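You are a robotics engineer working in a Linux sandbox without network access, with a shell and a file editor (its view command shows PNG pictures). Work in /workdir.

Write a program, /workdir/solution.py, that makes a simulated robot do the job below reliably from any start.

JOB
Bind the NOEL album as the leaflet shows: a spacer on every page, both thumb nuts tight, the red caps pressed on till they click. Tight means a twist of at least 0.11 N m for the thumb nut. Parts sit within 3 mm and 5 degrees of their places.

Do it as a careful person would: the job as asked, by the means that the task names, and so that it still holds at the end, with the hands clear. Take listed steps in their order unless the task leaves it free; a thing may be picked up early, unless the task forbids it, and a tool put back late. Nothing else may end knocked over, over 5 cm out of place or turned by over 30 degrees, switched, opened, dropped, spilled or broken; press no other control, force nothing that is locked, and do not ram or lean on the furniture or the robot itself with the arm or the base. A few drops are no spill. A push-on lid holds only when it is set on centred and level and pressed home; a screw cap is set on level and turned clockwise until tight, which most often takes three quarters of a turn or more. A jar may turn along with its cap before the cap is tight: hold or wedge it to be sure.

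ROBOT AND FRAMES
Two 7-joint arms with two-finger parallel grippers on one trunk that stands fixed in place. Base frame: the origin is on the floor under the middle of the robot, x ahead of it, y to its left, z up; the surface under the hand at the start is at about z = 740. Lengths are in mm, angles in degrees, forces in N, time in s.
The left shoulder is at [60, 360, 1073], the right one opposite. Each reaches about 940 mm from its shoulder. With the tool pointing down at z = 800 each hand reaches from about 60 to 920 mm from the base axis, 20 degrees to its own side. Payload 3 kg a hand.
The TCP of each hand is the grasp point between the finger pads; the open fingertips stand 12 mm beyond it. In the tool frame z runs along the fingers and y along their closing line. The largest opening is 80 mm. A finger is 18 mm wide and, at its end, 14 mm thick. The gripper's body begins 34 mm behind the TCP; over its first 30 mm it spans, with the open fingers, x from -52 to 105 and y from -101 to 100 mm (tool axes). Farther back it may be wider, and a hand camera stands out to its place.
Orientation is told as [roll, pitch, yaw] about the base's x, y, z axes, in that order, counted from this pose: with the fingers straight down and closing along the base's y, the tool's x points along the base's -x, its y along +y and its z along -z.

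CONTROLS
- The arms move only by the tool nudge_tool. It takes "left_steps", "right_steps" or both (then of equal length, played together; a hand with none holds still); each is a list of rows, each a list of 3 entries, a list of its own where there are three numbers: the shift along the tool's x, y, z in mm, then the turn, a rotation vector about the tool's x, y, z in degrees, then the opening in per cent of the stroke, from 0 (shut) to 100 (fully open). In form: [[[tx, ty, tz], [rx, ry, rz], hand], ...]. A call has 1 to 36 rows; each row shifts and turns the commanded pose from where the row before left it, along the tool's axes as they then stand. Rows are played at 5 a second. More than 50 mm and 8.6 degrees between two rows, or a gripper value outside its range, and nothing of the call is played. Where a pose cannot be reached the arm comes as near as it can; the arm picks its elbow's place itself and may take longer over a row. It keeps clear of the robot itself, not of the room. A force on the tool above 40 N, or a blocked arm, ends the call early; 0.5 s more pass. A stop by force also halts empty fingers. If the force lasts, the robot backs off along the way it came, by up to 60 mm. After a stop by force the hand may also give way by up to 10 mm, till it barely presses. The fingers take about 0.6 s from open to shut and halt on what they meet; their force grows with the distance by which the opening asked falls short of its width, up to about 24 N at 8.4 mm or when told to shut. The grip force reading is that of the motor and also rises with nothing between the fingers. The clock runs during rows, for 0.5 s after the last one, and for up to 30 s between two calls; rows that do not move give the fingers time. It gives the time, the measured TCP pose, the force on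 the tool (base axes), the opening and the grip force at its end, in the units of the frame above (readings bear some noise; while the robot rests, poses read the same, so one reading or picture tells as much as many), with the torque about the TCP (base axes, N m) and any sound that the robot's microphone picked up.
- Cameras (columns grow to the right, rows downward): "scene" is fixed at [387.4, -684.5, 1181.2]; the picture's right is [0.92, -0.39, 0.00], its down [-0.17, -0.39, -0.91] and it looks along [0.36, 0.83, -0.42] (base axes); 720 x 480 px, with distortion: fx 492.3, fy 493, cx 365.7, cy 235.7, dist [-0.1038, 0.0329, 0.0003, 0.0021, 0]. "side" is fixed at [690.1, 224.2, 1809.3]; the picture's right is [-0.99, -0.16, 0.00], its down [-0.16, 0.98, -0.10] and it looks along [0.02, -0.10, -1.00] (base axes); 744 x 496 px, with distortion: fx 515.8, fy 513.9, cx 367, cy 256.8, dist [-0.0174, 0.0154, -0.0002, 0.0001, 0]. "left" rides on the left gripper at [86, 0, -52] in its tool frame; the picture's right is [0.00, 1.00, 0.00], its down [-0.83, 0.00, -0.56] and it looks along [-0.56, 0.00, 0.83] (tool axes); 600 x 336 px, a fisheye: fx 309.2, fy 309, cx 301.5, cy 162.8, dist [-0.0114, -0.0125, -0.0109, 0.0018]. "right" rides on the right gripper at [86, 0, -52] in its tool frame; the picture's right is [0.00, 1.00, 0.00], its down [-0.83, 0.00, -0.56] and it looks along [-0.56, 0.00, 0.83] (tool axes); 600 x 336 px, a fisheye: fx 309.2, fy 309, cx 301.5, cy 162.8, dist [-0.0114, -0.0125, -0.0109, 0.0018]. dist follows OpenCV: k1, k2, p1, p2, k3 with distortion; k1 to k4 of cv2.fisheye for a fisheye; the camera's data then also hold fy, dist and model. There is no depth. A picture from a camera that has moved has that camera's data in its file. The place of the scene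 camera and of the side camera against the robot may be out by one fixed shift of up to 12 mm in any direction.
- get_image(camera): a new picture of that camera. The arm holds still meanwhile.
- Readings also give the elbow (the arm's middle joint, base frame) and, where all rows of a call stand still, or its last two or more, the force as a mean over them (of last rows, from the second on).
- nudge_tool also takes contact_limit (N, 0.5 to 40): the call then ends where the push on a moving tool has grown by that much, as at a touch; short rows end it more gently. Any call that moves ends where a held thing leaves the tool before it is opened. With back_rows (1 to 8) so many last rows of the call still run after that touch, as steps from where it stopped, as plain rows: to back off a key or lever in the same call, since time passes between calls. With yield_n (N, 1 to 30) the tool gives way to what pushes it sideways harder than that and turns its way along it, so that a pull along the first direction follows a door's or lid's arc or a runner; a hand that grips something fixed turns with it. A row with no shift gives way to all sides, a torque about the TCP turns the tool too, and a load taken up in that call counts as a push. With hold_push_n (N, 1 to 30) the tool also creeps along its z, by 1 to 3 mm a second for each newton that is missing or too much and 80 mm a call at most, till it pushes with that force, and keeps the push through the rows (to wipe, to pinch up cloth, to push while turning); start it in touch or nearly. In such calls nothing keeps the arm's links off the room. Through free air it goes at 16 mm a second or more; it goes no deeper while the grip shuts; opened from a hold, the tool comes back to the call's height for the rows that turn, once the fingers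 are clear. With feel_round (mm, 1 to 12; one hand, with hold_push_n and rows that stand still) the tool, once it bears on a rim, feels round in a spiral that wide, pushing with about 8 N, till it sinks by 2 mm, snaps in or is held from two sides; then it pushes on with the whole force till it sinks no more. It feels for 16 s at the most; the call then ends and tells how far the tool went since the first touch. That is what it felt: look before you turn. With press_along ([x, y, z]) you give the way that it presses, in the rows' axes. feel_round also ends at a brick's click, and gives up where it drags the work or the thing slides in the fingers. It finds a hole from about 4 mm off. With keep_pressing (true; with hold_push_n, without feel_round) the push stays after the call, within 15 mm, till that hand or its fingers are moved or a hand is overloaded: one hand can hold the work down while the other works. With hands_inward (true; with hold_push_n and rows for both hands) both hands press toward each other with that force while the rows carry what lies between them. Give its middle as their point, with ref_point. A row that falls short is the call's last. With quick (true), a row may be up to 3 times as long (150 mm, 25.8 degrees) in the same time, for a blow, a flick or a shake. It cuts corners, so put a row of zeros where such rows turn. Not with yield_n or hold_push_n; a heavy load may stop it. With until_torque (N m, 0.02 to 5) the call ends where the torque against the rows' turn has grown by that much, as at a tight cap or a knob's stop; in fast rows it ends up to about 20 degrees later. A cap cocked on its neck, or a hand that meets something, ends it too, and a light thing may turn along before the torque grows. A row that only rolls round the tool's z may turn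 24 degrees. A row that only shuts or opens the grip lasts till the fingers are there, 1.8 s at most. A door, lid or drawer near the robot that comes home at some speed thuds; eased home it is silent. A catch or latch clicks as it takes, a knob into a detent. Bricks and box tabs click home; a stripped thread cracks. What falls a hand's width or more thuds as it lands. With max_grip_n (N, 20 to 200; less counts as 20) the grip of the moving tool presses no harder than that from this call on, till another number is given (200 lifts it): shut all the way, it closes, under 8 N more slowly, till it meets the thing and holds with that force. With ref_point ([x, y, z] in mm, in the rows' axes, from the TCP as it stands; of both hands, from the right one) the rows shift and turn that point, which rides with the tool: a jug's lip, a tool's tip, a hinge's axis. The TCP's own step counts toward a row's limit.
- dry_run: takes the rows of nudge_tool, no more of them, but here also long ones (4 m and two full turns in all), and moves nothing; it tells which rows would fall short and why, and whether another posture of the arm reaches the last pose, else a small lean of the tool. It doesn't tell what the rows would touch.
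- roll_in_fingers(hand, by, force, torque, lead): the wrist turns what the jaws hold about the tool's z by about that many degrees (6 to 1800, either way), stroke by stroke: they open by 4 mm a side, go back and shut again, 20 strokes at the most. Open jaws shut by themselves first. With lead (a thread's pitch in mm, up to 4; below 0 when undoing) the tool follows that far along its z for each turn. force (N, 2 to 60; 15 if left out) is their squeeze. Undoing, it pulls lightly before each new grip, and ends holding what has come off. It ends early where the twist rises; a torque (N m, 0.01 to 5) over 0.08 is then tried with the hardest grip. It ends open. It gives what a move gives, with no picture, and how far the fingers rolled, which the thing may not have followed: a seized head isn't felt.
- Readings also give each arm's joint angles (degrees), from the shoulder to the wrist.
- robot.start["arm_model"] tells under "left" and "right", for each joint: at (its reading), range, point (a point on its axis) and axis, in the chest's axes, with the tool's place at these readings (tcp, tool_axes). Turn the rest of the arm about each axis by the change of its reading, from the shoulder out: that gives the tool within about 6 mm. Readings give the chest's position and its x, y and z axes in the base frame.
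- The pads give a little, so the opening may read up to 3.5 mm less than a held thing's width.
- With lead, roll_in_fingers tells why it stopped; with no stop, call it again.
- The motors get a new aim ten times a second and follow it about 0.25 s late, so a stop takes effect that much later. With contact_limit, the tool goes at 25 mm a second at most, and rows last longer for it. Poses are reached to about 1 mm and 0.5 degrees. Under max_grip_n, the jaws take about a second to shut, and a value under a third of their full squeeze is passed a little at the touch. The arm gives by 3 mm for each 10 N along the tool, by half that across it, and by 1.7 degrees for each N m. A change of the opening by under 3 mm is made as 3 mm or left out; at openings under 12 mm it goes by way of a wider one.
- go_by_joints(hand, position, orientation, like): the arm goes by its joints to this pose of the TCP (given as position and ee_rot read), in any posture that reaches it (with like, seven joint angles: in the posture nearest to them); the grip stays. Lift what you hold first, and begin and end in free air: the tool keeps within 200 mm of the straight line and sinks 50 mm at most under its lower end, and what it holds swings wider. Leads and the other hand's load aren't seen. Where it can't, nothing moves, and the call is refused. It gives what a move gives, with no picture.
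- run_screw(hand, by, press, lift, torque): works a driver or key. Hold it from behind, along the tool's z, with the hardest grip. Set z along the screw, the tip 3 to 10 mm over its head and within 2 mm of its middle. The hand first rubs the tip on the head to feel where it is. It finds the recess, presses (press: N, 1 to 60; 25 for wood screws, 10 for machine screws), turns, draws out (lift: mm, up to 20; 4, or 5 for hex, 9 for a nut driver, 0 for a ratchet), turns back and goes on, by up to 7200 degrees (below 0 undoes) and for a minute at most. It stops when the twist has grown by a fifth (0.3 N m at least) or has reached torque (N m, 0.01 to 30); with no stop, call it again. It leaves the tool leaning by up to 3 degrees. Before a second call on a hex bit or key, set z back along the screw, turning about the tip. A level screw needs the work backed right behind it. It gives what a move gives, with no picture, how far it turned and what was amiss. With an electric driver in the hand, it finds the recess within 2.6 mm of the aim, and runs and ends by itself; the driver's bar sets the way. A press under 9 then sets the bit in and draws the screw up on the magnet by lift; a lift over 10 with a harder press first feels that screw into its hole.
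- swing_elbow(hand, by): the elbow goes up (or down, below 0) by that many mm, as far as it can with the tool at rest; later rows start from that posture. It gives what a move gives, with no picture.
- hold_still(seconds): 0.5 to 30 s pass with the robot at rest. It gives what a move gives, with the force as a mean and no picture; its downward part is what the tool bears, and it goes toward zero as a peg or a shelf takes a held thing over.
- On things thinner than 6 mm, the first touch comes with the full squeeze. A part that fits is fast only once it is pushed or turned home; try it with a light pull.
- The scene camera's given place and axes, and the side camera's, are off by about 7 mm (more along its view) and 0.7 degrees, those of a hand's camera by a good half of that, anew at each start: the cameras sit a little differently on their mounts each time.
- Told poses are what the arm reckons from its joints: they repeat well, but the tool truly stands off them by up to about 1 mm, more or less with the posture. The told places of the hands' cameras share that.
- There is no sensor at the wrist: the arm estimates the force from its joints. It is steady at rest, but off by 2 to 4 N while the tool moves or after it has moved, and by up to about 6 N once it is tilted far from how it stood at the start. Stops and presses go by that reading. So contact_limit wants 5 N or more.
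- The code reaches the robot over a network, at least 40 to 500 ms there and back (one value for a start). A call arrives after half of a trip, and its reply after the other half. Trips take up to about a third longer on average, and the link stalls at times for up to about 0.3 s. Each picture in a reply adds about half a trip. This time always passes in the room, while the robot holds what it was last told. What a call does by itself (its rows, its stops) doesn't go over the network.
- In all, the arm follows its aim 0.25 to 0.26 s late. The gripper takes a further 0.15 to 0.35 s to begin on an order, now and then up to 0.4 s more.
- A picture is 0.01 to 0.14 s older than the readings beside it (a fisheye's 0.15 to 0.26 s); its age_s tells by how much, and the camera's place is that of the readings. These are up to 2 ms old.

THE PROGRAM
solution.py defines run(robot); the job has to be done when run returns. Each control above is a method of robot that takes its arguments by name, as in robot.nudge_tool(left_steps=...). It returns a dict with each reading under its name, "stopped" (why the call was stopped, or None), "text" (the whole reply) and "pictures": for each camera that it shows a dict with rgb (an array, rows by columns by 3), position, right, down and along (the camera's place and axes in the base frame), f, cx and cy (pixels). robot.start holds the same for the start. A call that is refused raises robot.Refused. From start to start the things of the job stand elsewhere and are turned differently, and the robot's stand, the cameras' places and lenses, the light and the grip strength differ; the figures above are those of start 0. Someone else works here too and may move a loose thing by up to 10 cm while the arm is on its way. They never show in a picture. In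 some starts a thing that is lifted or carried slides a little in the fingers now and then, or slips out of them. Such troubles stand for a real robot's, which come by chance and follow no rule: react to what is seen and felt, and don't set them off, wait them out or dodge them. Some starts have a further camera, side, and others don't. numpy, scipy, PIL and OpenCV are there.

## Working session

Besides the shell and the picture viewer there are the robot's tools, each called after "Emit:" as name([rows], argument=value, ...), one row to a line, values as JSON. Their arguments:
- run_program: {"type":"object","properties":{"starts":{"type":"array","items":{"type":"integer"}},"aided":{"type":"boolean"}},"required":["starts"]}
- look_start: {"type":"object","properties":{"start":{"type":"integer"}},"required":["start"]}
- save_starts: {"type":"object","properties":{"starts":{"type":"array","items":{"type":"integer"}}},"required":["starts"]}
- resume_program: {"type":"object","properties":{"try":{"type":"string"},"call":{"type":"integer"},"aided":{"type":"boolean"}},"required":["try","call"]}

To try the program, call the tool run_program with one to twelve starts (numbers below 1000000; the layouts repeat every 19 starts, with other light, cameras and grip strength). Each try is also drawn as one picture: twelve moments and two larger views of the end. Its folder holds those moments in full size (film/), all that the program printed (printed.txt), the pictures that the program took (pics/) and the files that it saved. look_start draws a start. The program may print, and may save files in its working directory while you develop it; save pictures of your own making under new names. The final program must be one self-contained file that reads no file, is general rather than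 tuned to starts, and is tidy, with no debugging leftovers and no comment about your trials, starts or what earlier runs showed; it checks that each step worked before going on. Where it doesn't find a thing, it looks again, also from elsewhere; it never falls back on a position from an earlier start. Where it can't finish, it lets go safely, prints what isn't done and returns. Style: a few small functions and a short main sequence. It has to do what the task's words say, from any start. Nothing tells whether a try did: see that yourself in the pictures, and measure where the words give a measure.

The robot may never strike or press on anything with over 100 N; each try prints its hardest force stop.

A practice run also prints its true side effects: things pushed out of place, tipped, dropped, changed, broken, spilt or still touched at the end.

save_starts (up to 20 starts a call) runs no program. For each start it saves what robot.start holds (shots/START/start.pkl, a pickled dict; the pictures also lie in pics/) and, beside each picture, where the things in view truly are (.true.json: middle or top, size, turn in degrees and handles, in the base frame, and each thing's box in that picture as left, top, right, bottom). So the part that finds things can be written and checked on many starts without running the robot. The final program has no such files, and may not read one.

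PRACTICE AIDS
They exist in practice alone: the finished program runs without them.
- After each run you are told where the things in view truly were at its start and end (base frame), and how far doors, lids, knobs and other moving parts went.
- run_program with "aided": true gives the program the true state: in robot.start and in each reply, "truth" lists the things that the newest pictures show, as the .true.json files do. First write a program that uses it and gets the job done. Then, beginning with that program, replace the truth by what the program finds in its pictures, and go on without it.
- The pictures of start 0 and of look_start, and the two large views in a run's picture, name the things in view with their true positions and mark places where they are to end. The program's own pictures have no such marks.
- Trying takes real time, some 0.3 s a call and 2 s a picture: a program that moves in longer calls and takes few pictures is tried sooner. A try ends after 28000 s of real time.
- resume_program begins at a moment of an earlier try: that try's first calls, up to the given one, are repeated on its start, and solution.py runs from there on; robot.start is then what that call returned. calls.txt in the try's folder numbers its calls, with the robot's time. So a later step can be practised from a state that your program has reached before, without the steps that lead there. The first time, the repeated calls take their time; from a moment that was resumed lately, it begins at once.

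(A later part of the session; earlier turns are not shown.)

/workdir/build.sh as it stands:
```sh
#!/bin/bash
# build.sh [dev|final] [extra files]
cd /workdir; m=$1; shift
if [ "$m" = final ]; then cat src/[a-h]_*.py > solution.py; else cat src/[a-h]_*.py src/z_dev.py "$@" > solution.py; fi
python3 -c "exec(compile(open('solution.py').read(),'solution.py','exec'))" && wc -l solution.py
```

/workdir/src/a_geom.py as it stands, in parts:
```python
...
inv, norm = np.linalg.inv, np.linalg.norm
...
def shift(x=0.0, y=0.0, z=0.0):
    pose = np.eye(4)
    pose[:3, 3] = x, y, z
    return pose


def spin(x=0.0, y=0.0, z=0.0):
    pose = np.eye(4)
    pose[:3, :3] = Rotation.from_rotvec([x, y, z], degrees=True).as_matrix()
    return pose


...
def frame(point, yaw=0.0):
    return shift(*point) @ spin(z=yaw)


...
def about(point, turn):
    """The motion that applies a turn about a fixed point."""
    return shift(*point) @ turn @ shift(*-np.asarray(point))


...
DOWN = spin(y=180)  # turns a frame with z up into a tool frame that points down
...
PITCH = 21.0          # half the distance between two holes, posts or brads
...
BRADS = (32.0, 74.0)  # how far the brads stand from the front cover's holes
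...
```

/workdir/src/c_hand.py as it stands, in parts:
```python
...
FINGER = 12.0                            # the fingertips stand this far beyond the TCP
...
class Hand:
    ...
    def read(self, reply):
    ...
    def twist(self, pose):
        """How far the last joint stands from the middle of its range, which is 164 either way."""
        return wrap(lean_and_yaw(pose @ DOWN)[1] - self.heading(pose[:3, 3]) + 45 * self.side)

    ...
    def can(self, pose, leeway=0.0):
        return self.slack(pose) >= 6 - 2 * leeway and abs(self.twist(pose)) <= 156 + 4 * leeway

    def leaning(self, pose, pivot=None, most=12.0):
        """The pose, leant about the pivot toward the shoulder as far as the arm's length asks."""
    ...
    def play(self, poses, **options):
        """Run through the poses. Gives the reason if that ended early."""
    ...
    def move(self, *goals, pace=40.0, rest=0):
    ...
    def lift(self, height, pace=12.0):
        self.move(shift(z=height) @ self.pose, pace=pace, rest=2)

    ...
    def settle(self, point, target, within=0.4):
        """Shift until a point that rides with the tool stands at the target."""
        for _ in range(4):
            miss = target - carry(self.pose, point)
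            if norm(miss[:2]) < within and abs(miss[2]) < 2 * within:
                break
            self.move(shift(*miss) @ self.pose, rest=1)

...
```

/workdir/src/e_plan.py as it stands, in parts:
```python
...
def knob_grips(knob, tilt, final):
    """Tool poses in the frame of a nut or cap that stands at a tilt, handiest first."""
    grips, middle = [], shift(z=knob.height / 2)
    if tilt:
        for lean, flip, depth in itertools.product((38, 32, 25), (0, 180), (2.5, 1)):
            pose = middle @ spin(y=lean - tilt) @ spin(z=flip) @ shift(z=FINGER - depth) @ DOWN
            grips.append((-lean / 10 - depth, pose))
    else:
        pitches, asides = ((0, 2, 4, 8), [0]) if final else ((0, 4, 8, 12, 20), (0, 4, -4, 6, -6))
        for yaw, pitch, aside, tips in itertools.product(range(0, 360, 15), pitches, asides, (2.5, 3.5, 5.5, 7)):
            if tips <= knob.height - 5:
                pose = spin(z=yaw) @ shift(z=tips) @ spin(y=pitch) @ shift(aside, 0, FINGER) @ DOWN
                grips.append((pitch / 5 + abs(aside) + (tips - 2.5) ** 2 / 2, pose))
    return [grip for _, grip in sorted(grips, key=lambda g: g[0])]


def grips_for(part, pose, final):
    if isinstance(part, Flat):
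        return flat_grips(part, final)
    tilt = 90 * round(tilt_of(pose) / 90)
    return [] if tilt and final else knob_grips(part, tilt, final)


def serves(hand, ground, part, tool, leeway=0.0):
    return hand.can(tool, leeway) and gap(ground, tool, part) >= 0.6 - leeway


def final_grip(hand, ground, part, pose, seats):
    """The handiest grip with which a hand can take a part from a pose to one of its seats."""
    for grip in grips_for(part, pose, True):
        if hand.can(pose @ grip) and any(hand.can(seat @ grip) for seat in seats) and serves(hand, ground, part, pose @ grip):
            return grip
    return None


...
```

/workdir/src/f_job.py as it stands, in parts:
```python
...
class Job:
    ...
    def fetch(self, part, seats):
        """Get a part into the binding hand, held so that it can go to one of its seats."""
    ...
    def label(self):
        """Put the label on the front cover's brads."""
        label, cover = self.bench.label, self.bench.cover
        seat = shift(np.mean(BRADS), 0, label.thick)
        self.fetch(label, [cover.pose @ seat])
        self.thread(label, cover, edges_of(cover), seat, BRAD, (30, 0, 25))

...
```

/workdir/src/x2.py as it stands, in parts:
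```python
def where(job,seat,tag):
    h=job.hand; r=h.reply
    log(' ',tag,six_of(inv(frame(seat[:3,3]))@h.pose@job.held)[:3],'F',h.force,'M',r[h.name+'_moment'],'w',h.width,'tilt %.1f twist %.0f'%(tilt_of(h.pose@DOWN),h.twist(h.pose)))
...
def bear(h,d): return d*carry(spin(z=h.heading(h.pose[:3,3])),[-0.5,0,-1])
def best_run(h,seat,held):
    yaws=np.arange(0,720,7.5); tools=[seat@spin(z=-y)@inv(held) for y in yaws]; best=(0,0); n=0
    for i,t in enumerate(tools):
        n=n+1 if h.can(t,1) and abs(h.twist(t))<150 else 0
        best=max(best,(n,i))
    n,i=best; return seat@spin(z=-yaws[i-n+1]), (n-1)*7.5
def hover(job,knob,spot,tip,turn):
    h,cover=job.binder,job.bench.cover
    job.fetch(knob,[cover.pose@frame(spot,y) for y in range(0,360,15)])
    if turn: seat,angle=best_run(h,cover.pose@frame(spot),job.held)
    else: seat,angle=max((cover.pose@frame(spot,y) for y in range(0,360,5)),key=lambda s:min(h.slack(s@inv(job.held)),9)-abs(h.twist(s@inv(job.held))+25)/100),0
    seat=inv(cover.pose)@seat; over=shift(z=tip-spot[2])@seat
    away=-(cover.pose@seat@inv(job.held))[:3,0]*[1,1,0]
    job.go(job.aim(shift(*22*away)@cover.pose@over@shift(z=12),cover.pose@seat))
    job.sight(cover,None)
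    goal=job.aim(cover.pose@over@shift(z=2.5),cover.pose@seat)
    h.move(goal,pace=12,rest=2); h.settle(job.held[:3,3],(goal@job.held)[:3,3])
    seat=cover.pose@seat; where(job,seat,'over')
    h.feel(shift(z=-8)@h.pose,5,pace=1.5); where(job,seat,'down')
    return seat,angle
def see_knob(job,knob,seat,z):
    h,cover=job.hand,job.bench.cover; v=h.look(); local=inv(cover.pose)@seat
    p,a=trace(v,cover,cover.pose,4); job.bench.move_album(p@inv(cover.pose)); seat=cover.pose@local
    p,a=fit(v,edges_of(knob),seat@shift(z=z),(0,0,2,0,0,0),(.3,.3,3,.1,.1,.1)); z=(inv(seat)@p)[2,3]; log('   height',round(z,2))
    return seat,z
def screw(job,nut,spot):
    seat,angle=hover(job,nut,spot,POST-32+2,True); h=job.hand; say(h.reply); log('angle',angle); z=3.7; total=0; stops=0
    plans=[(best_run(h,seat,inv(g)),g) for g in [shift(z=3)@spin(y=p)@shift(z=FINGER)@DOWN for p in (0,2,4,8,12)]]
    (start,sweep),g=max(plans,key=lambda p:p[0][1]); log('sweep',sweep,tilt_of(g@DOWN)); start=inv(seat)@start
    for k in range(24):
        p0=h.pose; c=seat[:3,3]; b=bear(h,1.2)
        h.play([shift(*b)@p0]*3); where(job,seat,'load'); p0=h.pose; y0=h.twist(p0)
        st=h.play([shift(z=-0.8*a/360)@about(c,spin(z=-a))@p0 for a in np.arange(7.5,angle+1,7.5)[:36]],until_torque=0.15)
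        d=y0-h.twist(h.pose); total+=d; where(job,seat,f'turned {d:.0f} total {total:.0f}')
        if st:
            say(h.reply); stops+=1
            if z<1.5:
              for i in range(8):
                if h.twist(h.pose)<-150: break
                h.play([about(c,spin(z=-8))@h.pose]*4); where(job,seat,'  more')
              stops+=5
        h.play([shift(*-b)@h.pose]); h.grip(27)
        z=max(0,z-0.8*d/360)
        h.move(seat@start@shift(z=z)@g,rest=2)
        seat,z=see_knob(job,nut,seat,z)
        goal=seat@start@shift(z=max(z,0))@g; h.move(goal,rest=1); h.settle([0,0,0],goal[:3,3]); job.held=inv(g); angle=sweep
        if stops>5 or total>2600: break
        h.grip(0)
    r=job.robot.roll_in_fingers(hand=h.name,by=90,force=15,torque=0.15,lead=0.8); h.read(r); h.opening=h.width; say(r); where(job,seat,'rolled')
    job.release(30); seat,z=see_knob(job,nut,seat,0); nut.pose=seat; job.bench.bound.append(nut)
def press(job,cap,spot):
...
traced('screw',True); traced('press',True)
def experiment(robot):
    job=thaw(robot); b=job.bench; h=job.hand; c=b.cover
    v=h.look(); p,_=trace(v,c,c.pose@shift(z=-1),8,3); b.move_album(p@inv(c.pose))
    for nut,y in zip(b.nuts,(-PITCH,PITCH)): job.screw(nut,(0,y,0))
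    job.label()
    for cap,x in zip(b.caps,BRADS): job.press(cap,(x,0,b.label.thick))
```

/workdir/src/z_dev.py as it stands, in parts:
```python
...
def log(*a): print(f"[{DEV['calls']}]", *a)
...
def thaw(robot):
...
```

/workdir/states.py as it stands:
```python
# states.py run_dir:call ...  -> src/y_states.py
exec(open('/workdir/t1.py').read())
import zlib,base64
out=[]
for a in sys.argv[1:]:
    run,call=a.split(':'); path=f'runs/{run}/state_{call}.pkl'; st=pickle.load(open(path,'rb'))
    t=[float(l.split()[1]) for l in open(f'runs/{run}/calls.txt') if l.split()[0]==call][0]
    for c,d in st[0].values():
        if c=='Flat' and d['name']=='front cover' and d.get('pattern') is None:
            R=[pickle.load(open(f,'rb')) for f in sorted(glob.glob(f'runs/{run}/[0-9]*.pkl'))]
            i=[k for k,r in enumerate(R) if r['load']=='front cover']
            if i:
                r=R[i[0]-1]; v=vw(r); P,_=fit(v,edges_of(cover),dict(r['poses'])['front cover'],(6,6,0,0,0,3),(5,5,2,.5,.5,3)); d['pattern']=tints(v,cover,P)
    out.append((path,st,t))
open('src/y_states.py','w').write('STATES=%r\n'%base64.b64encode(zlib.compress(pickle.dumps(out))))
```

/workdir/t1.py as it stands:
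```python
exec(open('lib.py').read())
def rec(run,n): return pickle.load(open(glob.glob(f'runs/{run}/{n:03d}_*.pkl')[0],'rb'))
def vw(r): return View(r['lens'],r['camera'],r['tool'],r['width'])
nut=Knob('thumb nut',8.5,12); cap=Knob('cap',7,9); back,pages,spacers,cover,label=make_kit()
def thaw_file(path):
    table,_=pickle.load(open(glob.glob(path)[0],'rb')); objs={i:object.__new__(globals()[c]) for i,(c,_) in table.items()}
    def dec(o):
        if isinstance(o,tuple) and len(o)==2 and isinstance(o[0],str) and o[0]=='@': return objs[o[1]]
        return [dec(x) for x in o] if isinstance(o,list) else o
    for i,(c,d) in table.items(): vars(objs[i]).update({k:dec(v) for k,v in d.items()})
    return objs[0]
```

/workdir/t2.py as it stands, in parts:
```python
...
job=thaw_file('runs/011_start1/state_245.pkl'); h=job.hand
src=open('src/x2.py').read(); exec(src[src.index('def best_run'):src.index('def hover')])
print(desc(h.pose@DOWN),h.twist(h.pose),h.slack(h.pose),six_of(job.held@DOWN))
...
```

Emit:
resume_program(try="009_start1", call=218)

```text
start 1: the program ran to its end; ended at 634 s after 138 calls; force stops 0; side effects: alb nut0 is still touched; picture: runs/012_start1/film.png
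truly, at the start (base frame, mm): album page middle [840.0, 320.0, 756.0], turned -90.0 degrees; spacer strip middle [680.0, 125.0, 755.0], turned -90.0 degrees; album page middle [840.0, -240.0, 756.0], turned -90.0 degrees; spacer strip middle [680.0, 65.0, 755.0], turned -90.0 degrees; album page middle [750.0, 305.0, 756.0], turned -90.0 degrees; spacer strip middle [680.0, 5.0, 755.0], turned -90.0 degrees; album page middle [750.0, -225.0, 756.0], turned -90.0 degrees; spacer strip middle [680.0, -55.0, 755.0], turned -90.0 degrees; plaid front cover middle [655.0, 285.0, 758.0], turned -90.0 degrees; label plate middle [655.0, -170.0, 754.0], turned -90.0 degrees; thumb nut middle [687.0, -347.0, 752.0], turned 52.0 degrees; brad cap middle [593.0, -280.0, 744.0], turned 67.0 degrees; thumb nut middle [714.0, -90.0, 752.0], turned -164.0 degrees; brad cap middle [652.0, -369.0, 750.0], turned -147.0 degrees; project board middle [750.0, 35.0, 746.0], turned -90.0 degrees
truly, at the end (base frame, mm): album page middle [810.0, 37.0, 752.0], turned -91.0 degrees; spacer strip middle [810.0, 139.0, 753.0], turned -91.0 degrees; album page middle [810.0, 53.0, 759.0], turned -90.0 degrees; spacer strip middle [810.0, 139.0, 760.0], turned -90.0 degrees; album page middle [810.0, 69.0, 765.0], turned -90.0 degrees; spacer strip middle [810.0, 139.0, 766.0], turned -90.0 degrees; album page middle [810.0, 85.0, 771.0], turned -90.0 degrees; spacer strip middle [810.0, 139.0, 773.0], turned -90.0 degrees; plaid front cover middle [811.0, 101.0, 780.0], turned -90.0 degrees; label plate middle [655.0, -169.0, 754.0], turned -90.0 degrees; thumb nut middle [831.0, 139.0, 788.0], turned -91.0 degrees; brad cap middle [593.0, -280.0, 744.0], turned 67.0 degrees; thumb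 nut middle [789.0, 139.0, 784.0], turned -64.0 degrees; brad cap middle [645.0, -339.0, 750.0], turned -142.0 degrees; album back cover middle [810.0, 35.0, 765.0], turned -90.0 degrees; project board middle [749.0, 36.0, 746.0], turned -90.0 degrees
.02  0.21 -0.   -0.   -0.  ] 0.66
[325]    height 0.21
[328]   stop the twist at the wrist rose to the torque asked for
[328]    TEXT fingers rolled: 37.0 | strokes: 2 | stopped: the twist at the wrist rose to the torque asked for
[328]   rolled [ 0.22 -0.42  0.29] F [-0.1 -1.7  1.5] M [0.13, -0.15, -0.04] w 25.8 tilt 0.1 twist 104
[331]   #80 trace [ 1.15  1.57  0.   -0.3 ] 0.78
[331]   #80 see_knob [ 0.12  0.17  0.04 -0.01  0.   -0.  ] 0.71
[331]    height 0.04
[331] screw thumb nut left t=587.8 real=517
[334]   #81 knob [ 685.56 -345.01  746.26   -0.     -0.     -0.  ] was [ 688.6  -345.47  746.  ]
[334] pick thumb nut right 
[338]   #82 check_load [-0.04  0.38 -0.   -0.   -0.   -0.  ] 0.92
[339] put right 
[341]   #83 check_load [-0.06 -0.15 -0.   -0.   -0.   -0.  ] 0.87
[342]   stop stopped in row 8 (right hand): the force on the tool changed by as much as was asked; the commanded pose now l
[347]   #84 knob [632.12   4.34 746.21  -0.    -0.    -0.  ] was [630.01   5.92 746.  ]
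[347] pick thumb nut left 
[351]   #85 check_load [ 0.34 -0.27  0.    0.   -0.01 -0.  ] 0.92
[354]   #86 check_load [-0.35  0.02 -0.    0.    0.   -0.  ] 0.78
[354]   #86 trace [-0.53  0.76  0.   -0.3 ] 0.6
[355]   over [0.2  0.06 8.31] F [-0.5 -1.3  1.6] M [-0.02, 0.02, -0.02] w 16.0 tilt 2.4 twist -82
[356]   stop stopped in row 8 (left hand): the force on the tool changed by as much as was asked; the commanded pose now li
[356]   down [0.18 0.38 4.81] F [ 0.  -1.4  2. ] M [0.09, 0.02, 0.0] w 16.0 tilt 2.4 twist -82
[356]    TEXT left joints allow a turn about the tool's z of: [90.0, -250.0] | stopped in row 8 (left hand): the force on the tool changed by as much as was asked; the commanded pose now lies on the row's line, as far along as the tool got
[356] angle 67.5
~~~~~~~~~~~~~~~~~~~~~~~~~~~~~~~~~^^^^^^^^^^^^^^
  File "solution.py", line 1478, in experiment
    for nut,y in zip(b.nuts,(-PITCH,PITCH)): job.screw(nut,(0,y,0))
                                             ~~~~~~~~~^^^^^^^^^^^^^
  File "solution.py", line 1394, in g
    return f(job, *a, **k)
  File "solution.py", line 1441, in screw
    plans=[(best_run(h,seat,inv(g)),g) for g in [shift(z=3)@spin(y=p)@shift(z=FINGER)@DOWN for p in (0,2,4,8,12)]]
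            ~~~~~~~~^^^^^^^^^^^^^^^
  File "solution.py", line 1419, in best_run
    n,i=best; return seat@spin(z=-yaws[i-n+1]), (n-1)*7.5
                                  ~~~~^^^^^^^
IndexError: index 96 is out of bounds for axis 0 with size 96

[356] END 633.6 561
```

```bash
cd /workdir && grep -v "see_knob" runs/012_start1/printed.txt | sed -n 1,110p | cut -c1-210 | sed 's/the commanded pose now.*//'
```

```text
[218] thaw runs/009_start1/state_218.pkl ['stopped', 'text', 'time', 'left_position', 'left_ee_rot']
[219]   #67 trace [ 0.46  0.04 -0.5   0.  ] 0.97
[219] screw thumb nut left t=None real=1
[221]   #68 knob [714.47 -90.18 746.34   0.    -0.    -0.  ] was [713.5  -87.84 746.  ]
[221] pick thumb nut left 
[226]   #69 check_load [-0.08 -0.44  0.    0.   -0.01 -0.  ] 0.93
[229]   #70 check_load [ 0.26  0.14  0.    0.   -0.    0.  ] 0.75
[229]   #70 trace [ 0.64  0.04  0.   -0.  ] 0.76
[230]   over [-0.15  0.2   8.09] F [ 0.2 -1.6 -0.4] M [0.16, 0.03, 0.12] w 15.6 tilt 0.3 twist 145
[231]   stop stopped in row 6 (left hand): the force on the tool changed by as much as was asked; 
[231]   down [0.35 0.5  4.49] F [ 0.3 -1.2  1.2] M [0.05, 0.09, 0.03] w 15.6 tilt 0.3 twist 145
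[231]    TEXT left joints allow a turn about the tool's z of: [330.0, -30.0] | stopped in row 6 (left hand): the force on the tool changed by as much as was asked; 
[231] angle 292.5
[231] sweep 292.5 0.0
[232]   load [0.45 0.5  4.49] F [-0.5  0.9  3.1] M [0.07, 0.09, 0.01] w 15.6 tilt 0.3 twist 145
[233]   turned 270 total 270 [-0.81  0.2   3.79] F [ 1.5 -0.8  2.3] M [0.01, 0.12, 0.15] w 15.6 tilt 0.2 twist -125
[238]   #71 trace [ 0.25 -0.87  0.   -0.  ] 0.75
[238]    height 4.5
[245]   load [-0.29 -0.66  4.14] F [ 3.3 -0.6  2.8] M [-0.07, 0.15, -0.05] w 15.6 tilt 0.3 twist 145
[246]   stop stopped in row 6 (left hand): the torque grew by the amount asked; the commanded pose is now the measured one
[246]   turned 30 total 299 [-0.75 -0.36  3.94] F [ 0.7 -1.1  1.2] M [0.01, -0.02, 0.03] w 15.6 tilt 0.1 twist 115
[246]    TEXT left joints allow a turn about the tool's z of: [300.0, -60.0] | stopped in row 6 (left hand): the torque grew by the amount asked; the commanded pose is now the measured one
[250]   #72 trace [ 0.02  0.25  0.   -0.  ] 0.75
[250]    height 4.58
[254]   load [0.35 0.04 4.74] F [ 0.8 -1.6  3.4] M [-0.02, 0.1, -0.01] w 15.6 tilt 0.0 twist 145
[255]   turned 270 total 570 [0.23 0.67 3.74] F [1.4 2.9 1.1] M [0.02, 0.12, 0.01] w 15.6 tilt 0.1 twist -125
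[260]   #73 trace [-3.26 -0.4   0.   -0.3 ] 0.75
[260]    height 3.1
[263]   load [ 0.31 -0.21  3.89] F [ 0.7 -1.5  3.6] M [0.04, -0.04, 0.02] w 15.6 tilt 0.2 twist 144
[264]   turned 270 total 840 [-0.12 -0.18  3.19] F [-0.2 -1.9  2.9] M [-0.08, 0.08, 0.01] w 15.6 tilt 0.4 twist -126
[269]   #74 trace [-0.19  0.13  0.   -0.3 ] 0.74
[269]    height 2.37
[272]   load [-0.21 -0.2   2.09] F [ 3.1 -1.3  2.5] M [-0.02, 0.07, 0.04] w 16.0 tilt 0.3 twist 144
[273]   turned 270 total 1110 [-0.89  0.04  1.39] F [-0.4 -5.4  1.6] M [0.07, -0.13, 0.06] w 16.0 tilt 0.4 twist -126
[278]   #75 trace [-0.01 -0.29  0.   -0.  ] 0.74
[278]    height 1.79
[281]   load [-0.31 -0.35  1.49] F [ 3.2 -1.7  2.5] M [0.03, 0.05, 0.02] w 15.6 tilt 0.1 twist 144
[282]   turned 270 total 1380 [-0.81 -0.39  0.59] F [ 2.2 -5.1  0.9] M [0.03, 0.16, -0.01] w 15.6 tilt 0.5 twist -126
[287]   #76 trace [-0.27 -0.17  0.   -0.  ] 0.73
[287]    height 1.22
[290]   load [-0.28  0.08  1.54] F [ 1.5 -1.6  3.3] M [0.05, 0.04, -0.01] w 15.6 tilt 0.1 twist 144
[291]   turned 270 total 1650 [-0.85 -0.5   0.74] F [ 1.4 -4.8  3. ] M [0.17, -0.01, 0.1] w 15.6 tilt 0.2 twist -126
[296]   #77 trace [-0.02  0.07  0.   -0.  ] 0.73
[296]    height 0.64
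[299]   load [0.29 0.21 0.19] F [-0.1 -1.9  2.7] M [0.16, 0.04, -0.02] w 15.6 tilt 0.3 twist 144
[300]   turned 270 total 1920 [-0.7  -0.52 -0.51] F [-2.8 -4.9  2.8] M [0.02, -0.05, 0.09] w 15.6 tilt 0.3 twist -126
[305]   #78 trace [-0.18 -0.14  0.   -0.  ] 0.72
[305]    height 0.04
[311]   load [-0.28 -0.34 -0.11] F [ 3.8 -1.5  2.1] M [0.06, 0.08, 0.05] w 15.6 tilt 0.4 twist 144
[312]   stop stopped in row 29 (left hand): the torque grew by the amount asked; the commanded pose is now the measured one
[312]   turned 203 total 2123 [ 0.02 -0.98 -0.9 ] F [ 0.9 -4.3  2. ] M [0.0, 0.06, 0.02] w 15.6 tilt 1.0 twist -59
[312]    TEXT left joints allow a turn about the tool's z of: [120.0, -230.0] | stopped in row 29 (left hand): the torque grew by the amount asked; the commanded pose is now the measured one
[313]     more [ 0.4  -0.55 -1.  ] F [ 1.9 -2.1  1.6] M [0.09, 0.12, 0.1] w 16.0 tilt 1.0 twist -66
[314]     more [ 0.13 -0.71 -1.  ] F [ 1.  -1.9  0.8] M [0.07, 0.02, 0.16] w 16.0 tilt 0.9 twist -74
[315]     more [-0.24 -0.89 -1.01] F [ 0.7 -1.6  0.6] M [-0.04, 0.13, 0.02] w 16.0 tilt 0.8 twist -82
[316]     more [-0.03 -0.95 -1.01] F [ 0.  -0.9  1.2] M [-0.04, -0.01, 0.07] w 16.3 tilt 0.7 twist -90
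[317]     more [-0.76 -0.84 -0.8 ] F [ 0.4 -4.2  0.5] M [-0.02, 0.06, 0.13] w 16.0 tilt 1.2 twist -98
[318]     more [-0.42 -0.62 -0.8 ] F [ 1.3 -2.1  1.6] M [0.01, 0.1, 0.05] w 15.6 tilt 1.0 twist -106
[319]     more [-0.89 -0.61 -0.8 ] F [ 1.3 -4.9 -0.6] M [0.15, 0.17, 0.1] w 15.6 tilt 0.9 twist -114
[320]     more [-0.78 -0.5  -0.8 ] F [ 0.8 -4.4  0.2] M [0.07, 0.04, 0.08] w 15.6 tilt 0.9 twist -122
[325]   #79 trace [ 1.23 -0.14  0.   -0.3 ] 0.73
[325]    height 0.21
[328]   stop the twist at the wrist rose to the torque asked for
[328]    TEXT fingers rolled: 37.0 | strokes: 2 | stopped: the twist at the wrist rose to the torque asked for
[328]   rolled [ 0.22 -0.42  0.29] F [-0.1 -1.7  1.5] M [0.13, -0.15, -0.04] w 25.8 tilt 0.1 twist 104
[331]   #80 trace [ 1.15  1.57  0.   -0.3 ] 0.78
[331]    height 0.04
[331] screw thumb nut left t=587.8 real=517
[334]   #81 knob [ 685.56 -345.01  746.26   -0.     -0.     -0.  ] was [ 688.6  -345.47  746.  ]
[334] pick thumb nut right 
[338]   #82 check_load [-0.04  0.38 -0.   -0.   -0.   -0.  ] 0.92
[339] put right 
[341]   #83 check_load [-0.06 -0.15 -0.   -0.   -0.   -0.  ] 0.87
[342]   stop stopped in row 8 (right hand): the force on the tool changed by as much as was asked; 
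[347]   #84 knob [632.12   4.34 746.21  -0.    -0.    -0.  ] was [630.01   5.92 746.  ]
[347] pick thumb nut left 
[351]   #85 check_load [ 0.34 -0.27  0.    0.   -0.01 -0.  ] 0.92
[354]   #86 check_load [-0.35  0.02 -0.    0.    0.   -0.  ] 0.78
[354]   #86 trace [-0.53  0.76  0.   -0.3 ] 0.6
[355]   over [0.2  0.06 8.31] F [-0.5 -1.3  1.6] M [-0.02, 0.02, -0.02] w 16.0 tilt 2.4 twist -82
[356]   stop stopped in row 8 (left hand): the force on the tool changed by as much as was asked; 
[356]   down [0.18 0.38 4.81] F [ 0.  -1.4  2. ] M [0.09, 0.02, 0.0] w 16.0 tilt 2.4 twist -82
[356]    TEXT left joints allow a turn about the tool's z of: [90.0, -250.0] | stopped in row 8 (left hand): the force on the tool changed by as much as was asked; 
[356] angle 67.5
~~~~~~~~~~~~~~~~~~~~~~~~~~~~~~~~~^^^^^^^^^^^^^^
  File "solution.py", line 1478, in experiment
    for nut,y in zip(b.nuts,(-PITCH,PITCH)): job.screw(nut,(0,y,0))
                                             ~~~~~~~~~^^^^^^^^^^^^^
  File "solution.py", line 1394, in g
    return f(job, *a, **k)
  File "solution.py", line 1441, in screw
    plans=[(best_run(h,seat,inv(g)),g) for g in [shift(z=3)@spin(y=p)@shift(z=FINGER)@DOWN for p in (0,2,4,8,12)]]
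            ~~~~~~~~^^^^^^^^^^^^^^^
  File "solution.py", line 1419, in best_run
    n,i=best; return seat@spin(z=-yaws[i-n+1]), (n-1)*7.5
                                  ~~~~^^^^^^^
IndexError: index 96 is out of bounds for axis 0 with size 96

[356] END 633.6 561
```

```bash
cd /workdir && python3 - <<'E'
p='src/e_plan.py'; s=open(p).read()
s=s.replace("((0, 2, 4, 8), [0]) if final else ((0, 4, 8, 12, 20), (0, 4, -4, 6, -6))","((0, -4, -8, 4, 8), [0]) if final else ((0, 5, -5, 12, -12, 20), (0, 4, -4, 6, -6))")
s=s.replace("grips.append((pitch / 5 + abs(aside)","grips.append((abs(pitch) / 5 + abs(aside)")
s=s.replace("""    \"\"\"The handiest grip with which a hand can take a part from a pose to one of its seats.\"\"\"
    for grip in grips_for(part, pose, True):
        if hand.can(pose @ grip) and any(hand.can(seat @ grip) for seat in seats) and serves(hand, ground, part, pose @ grip):
""","""    \"\"\"The handiest grip with which a hand can take a part from a pose to at least a third of its seats.\"\"\"
    for grip in grips_for(part, pose, True):
        if serves(hand, ground, part, pose @ grip) and np.mean([hand.can(seat @ grip) for seat in seats]) > 0.3:
""")
open(p,'w').write(s)
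p='src/x2.py'; s=open(p).read()
s=s.replace("n,i=best; return seat@spin(z=-yaws[i-n+1]), (n-1)*7.5","n,i=best; return seat@spin(z=-yaws[i-n+1] if n else 0), min(270,(n-1)*7.5)")
s=s.replace("for p in (0,2,4,8,12)]]","for p in (0,-4,-8)]]")
s=s.replace("def hover(job,knob,spot,tip,turn):\n    h,cover=job.binder,job.bench.cover\n    job.fetch(knob,[cover.pose@frame(spot,y) for y in range(0,360,15)])\n    if turn: seat,angle=best_run(h,cover.pose@frame(spot),job.held)",
"def leant(h,seat):\n    t=seat@shift(z=15)@DOWN; return h.leaning(t,seat[:3,3],1.5)@inv(t)@seat\ndef hover(job,knob,spot,tip,turn):\n    h,cover=job.binder,job.bench.cover\n    base=leant(h,cover.pose@frame(spot)); job.fetch(knob,[base@spin(z=y) for y in range(0,360,15)])\n    if turn: seat,angle=best_run(h,base,job.held)")
s=s.replace("about(c,spin(z=-a))@p0 for a","about(c,spin(*seat[:3,2]*-a))@p0 for a").replace("until_torque=0.15)","until_torque=0.22)")
s=s.replace("for i in range(8):","for i in range(0):")
a=s.index("def experiment")
s=s[:a]+'''def experiment(robot):
    job=thaw(robot); b=job.bench; h=job.hand; c=b.cover; nut=b.nuts[0]; seat=nut.pose; g=shift(z=3)@shift(z=FINGER)@DOWN
    start,sweep=best_run(h,seat,inv(g)); start=inv(seat)@start; job.held=inv(g)
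    h.opening=27; h.move(shift(z=25)@seat@start@g,rest=2)
    for t in (0.12,0.15,0.15,0.2,0.2,0.25):
        p0=h.pose; y0=h.twist(p0); h.play([about(p0[:3,3],spin(z=-a))@p0 for a in np.arange(7.5,271,7.5)],until_torque=t); log('air',t,round(y0-h.twist(h.pose))); h.move(p0,rest=2)
    for t in (0.15,0.2,0.25,0.3,0.35,0.45):
        goal=seat@start@g; h.move(goal,pace=10,rest=2); seat,z=see_knob(job,nut,seat,0); goal=seat@start@g; h.settle([0,0,0],goal[:3,3]); h.grip(0)
        bb=bear(h,1.2); h.play([shift(*bb)@h.pose]*3); where(job,seat,'load'); p0=h.pose; y0=h.twist(p0)
        h.play([about(seat[:3,3],spin(z=-a))@p0 for a in np.arange(5,91,5)],until_torque=t); where(job,seat,f'{t} turned {y0-h.twist(h.pose):.0f} grasp {h.reply["left_grasp_force"]}')
        h.play([shift(*-bb)@h.pose]); h.grip(27)
    h.lift(30); nut.pose=seat
    job.screw(b.nuts[1],(0,PITCH,0))
    job.label()
    for cap,x in zip(b.caps,BRADS): job.press(cap,(x,0,b.label.thick))
'''
open(p,'w').write(s)
E
python3 states.py 012_start1:331 && ./build.sh dev src/y_states.py src/x2.py; sed -n 330,332p runs/012_start1/calls.txt
```

```text
1491 solution.py
330 587.8 s nudge_tool
331 587.8 s get_image
332 591.7 s nudge_tool
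```

Emit:
resume_program(try="012_start1", call=331)

```text
start 1: the program ran to its end; ended at 1064 s after 208 calls; force stops 0; side effects: alb board is still touched; picture: runs/013_start1/film.png
truly, at the start (base frame, mm): album page middle [840.0, 320.0, 756.0], turned -90.0 degrees; spacer strip middle [680.0, 125.0, 755.0], turned -90.0 degrees; album page middle [840.0, -240.0, 756.0], turned -90.0 degrees; spacer strip middle [680.0, 65.0, 755.0], turned -90.0 degrees; album page middle [750.0, 305.0, 756.0], turned -90.0 degrees; spacer strip middle [680.0, 5.0, 755.0], turned -90.0 degrees; album page middle [750.0, -225.0, 756.0], turned -90.0 degrees; spacer strip middle [680.0, -55.0, 755.0], turned -90.0 degrees; plaid front cover middle [655.0, 285.0, 758.0], turned -90.0 degrees; label plate middle [655.0, -170.0, 754.0], turned -90.0 degrees; thumb nut middle [687.0, -347.0, 752.0], turned 52.0 degrees; brad cap middle [593.0, -280.0, 744.0], turned 67.0 degrees; thumb nut middle [714.0, -90.0, 752.0], turned -164.0 degrees; brad cap middle [652.0, -369.0, 750.0], turned -147.0 degrees; project board middle [750.0, 35.0, 746.0], turned -90.0 degrees
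truly, at the end (base frame, mm): album page middle [805.0, 40.0, 752.0], turned -91.0 degrees; spacer strip middle [806.0, 142.0, 753.0], turned -90.0 degrees; album page middle [805.0, 57.0, 759.0], turned -90.0 degrees; spacer strip middle [807.0, 142.0, 760.0], turned -90.0 degrees; album page middle [806.0, 72.0, 765.0], turned -90.0 degrees; spacer strip middle [806.0, 142.0, 766.0], turned -90.0 degrees; album page middle [806.0, 88.0, 771.0], turned -91.0 degrees; spacer strip middle [805.0, 142.0, 773.0], turned -91.0 degrees; plaid front cover middle [805.0, 104.0, 780.0], turned -91.0 degrees; label plate middle [805.0, 89.0, 779.0], turned -91.0 degrees; thumb nut middle [827.0, 142.0, 784.0], turned 153.0 degrees; brad cap middle [591.0, -280.0, 744.0], turned 67.0 degrees; thumb nut middle [785.0, 142.0, 784.0], turned -77.0 degrees; brad cap middle [651.0, -368.0, 750.0], turned -147.0 degrees; project board middle [746.0, 37.0, 746.0], turned -90.0 degrees; album back cover middle [806.0, 38.0, 765.0], turned -90.0 degrees
.01  0.    0.  ] 0.66
[497]    height 0.97
[504]   load [ 0.51 -0.21  1.01] F [ 1.2 -1.8  4.1] M [0.05, 0.1, -0.05] w 15.6 tilt 1.3 twist 147
[505]   stop stopped in row 36 (left hand): the torque grew by the amount asked; the commanded pose is now the measured one
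[505]   turned 267 total 2157 [-0.82  0.09  0.71] F [ 2.5 -0.8  2. ] M [0.0, 0.29, -0.19] w 15.6 tilt 1.2 twist -120
[505]    TEXT left joints allow a turn about the tool's z of: [50.0, -290.0] | stopped in row 36 (left hand): the torque grew by the amount asked; the commanded pose is now the measured one
[510]   #100 trace [-0.74 -0.64  0.   -1.6 ] 0.73
[510]   #100 see_knob [ 0.05 -0.72  0.04  0.02  0.01  0.  ] 0.68
[510]    height 0.42
[512]    TEXT fingers rolled: 90.0 | strokes: 2
[512]   rolled [ 0.71 -0.33  0.41] F [ 0.3 -1.7  2. ] M [0.12, 0.13, 0.08] w 25.8 tilt 1.0 twist 55
[515]   #101 trace [ 0.53  1.56  0.   -2.6 ] 0.79
[515]   #101 see_knob [ 0.58  0.03  0.88 -0.    0.01 -0.  ] 0.74
[515]    height 0.88
[515] label left t=1027.3 real=1171
[517]   #102 measure_flat [ 1.54 -1.77  0.36  0.04  0.04  0.23] 0.89
[517] pick label left 
[522]   #103 measure_held_flat [ 0.79  0.14 -0.22  0.07 -0.47 -0.05] 0.88
[522] thread label front cover left 
[524]   #104 measure_held_flat [-0.03  0.05 -0.01  0.05 -0.03  0.05] 0.87
[524]   #104 trace [ 0.02 -0.14  0.   -0.  ] 0.84
[531]   #105 measure_held_flat [-0.29  0.04  0.05 -0.07  0.05 -0.16] 0.81
[534]   #106 thread [-0.19  0.63 -0.8   0.   -0.14 -0.02] 0.81
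[534] press cap left t=1052.5 real=1206
[537]   #107 knob [ 591.53 -278.36  739.7     0.      0.      0.  ] was [ 591.55 -278.74  740.  ]
[537] pick cap right 
[539]   stop stopped in row 6 (right hand): the force on the tool changed by as much as was asked; the commanded pose now l
^^^^^^^^
  File "solution.py", line 1424, in hover
    base=leant(h,cover.pose@frame(spot)); job.fetch(knob,[base@spin(z=y) for y in range(0,360,15)])
                                          ~~~~~~~~~^^^^^^^^^^^^^^^^^^^^^^^^^^^^^^^^^^^^^^^^^^^^^^^^
  File "solution.py", line 1162, in fetch
    elif not self.relay(part, seats):
             ~~~~~~~~~~^^^^^^^^^^^^^
  File "solution.py", line 1137, in relay
    self.pick(part, grip)
    ~~~~~~~~~^^^^^^^^^^^^
  File "solution.py", line 1394, in g
    return f(job, *a, **k)
  File "solution.py", line 1089, in pick
    raise Trouble(f"the fingers met something beside the {part.name}")
<run_path>.Trouble: the fingers met something beside the cap

[539] END 1064.2 1217
```

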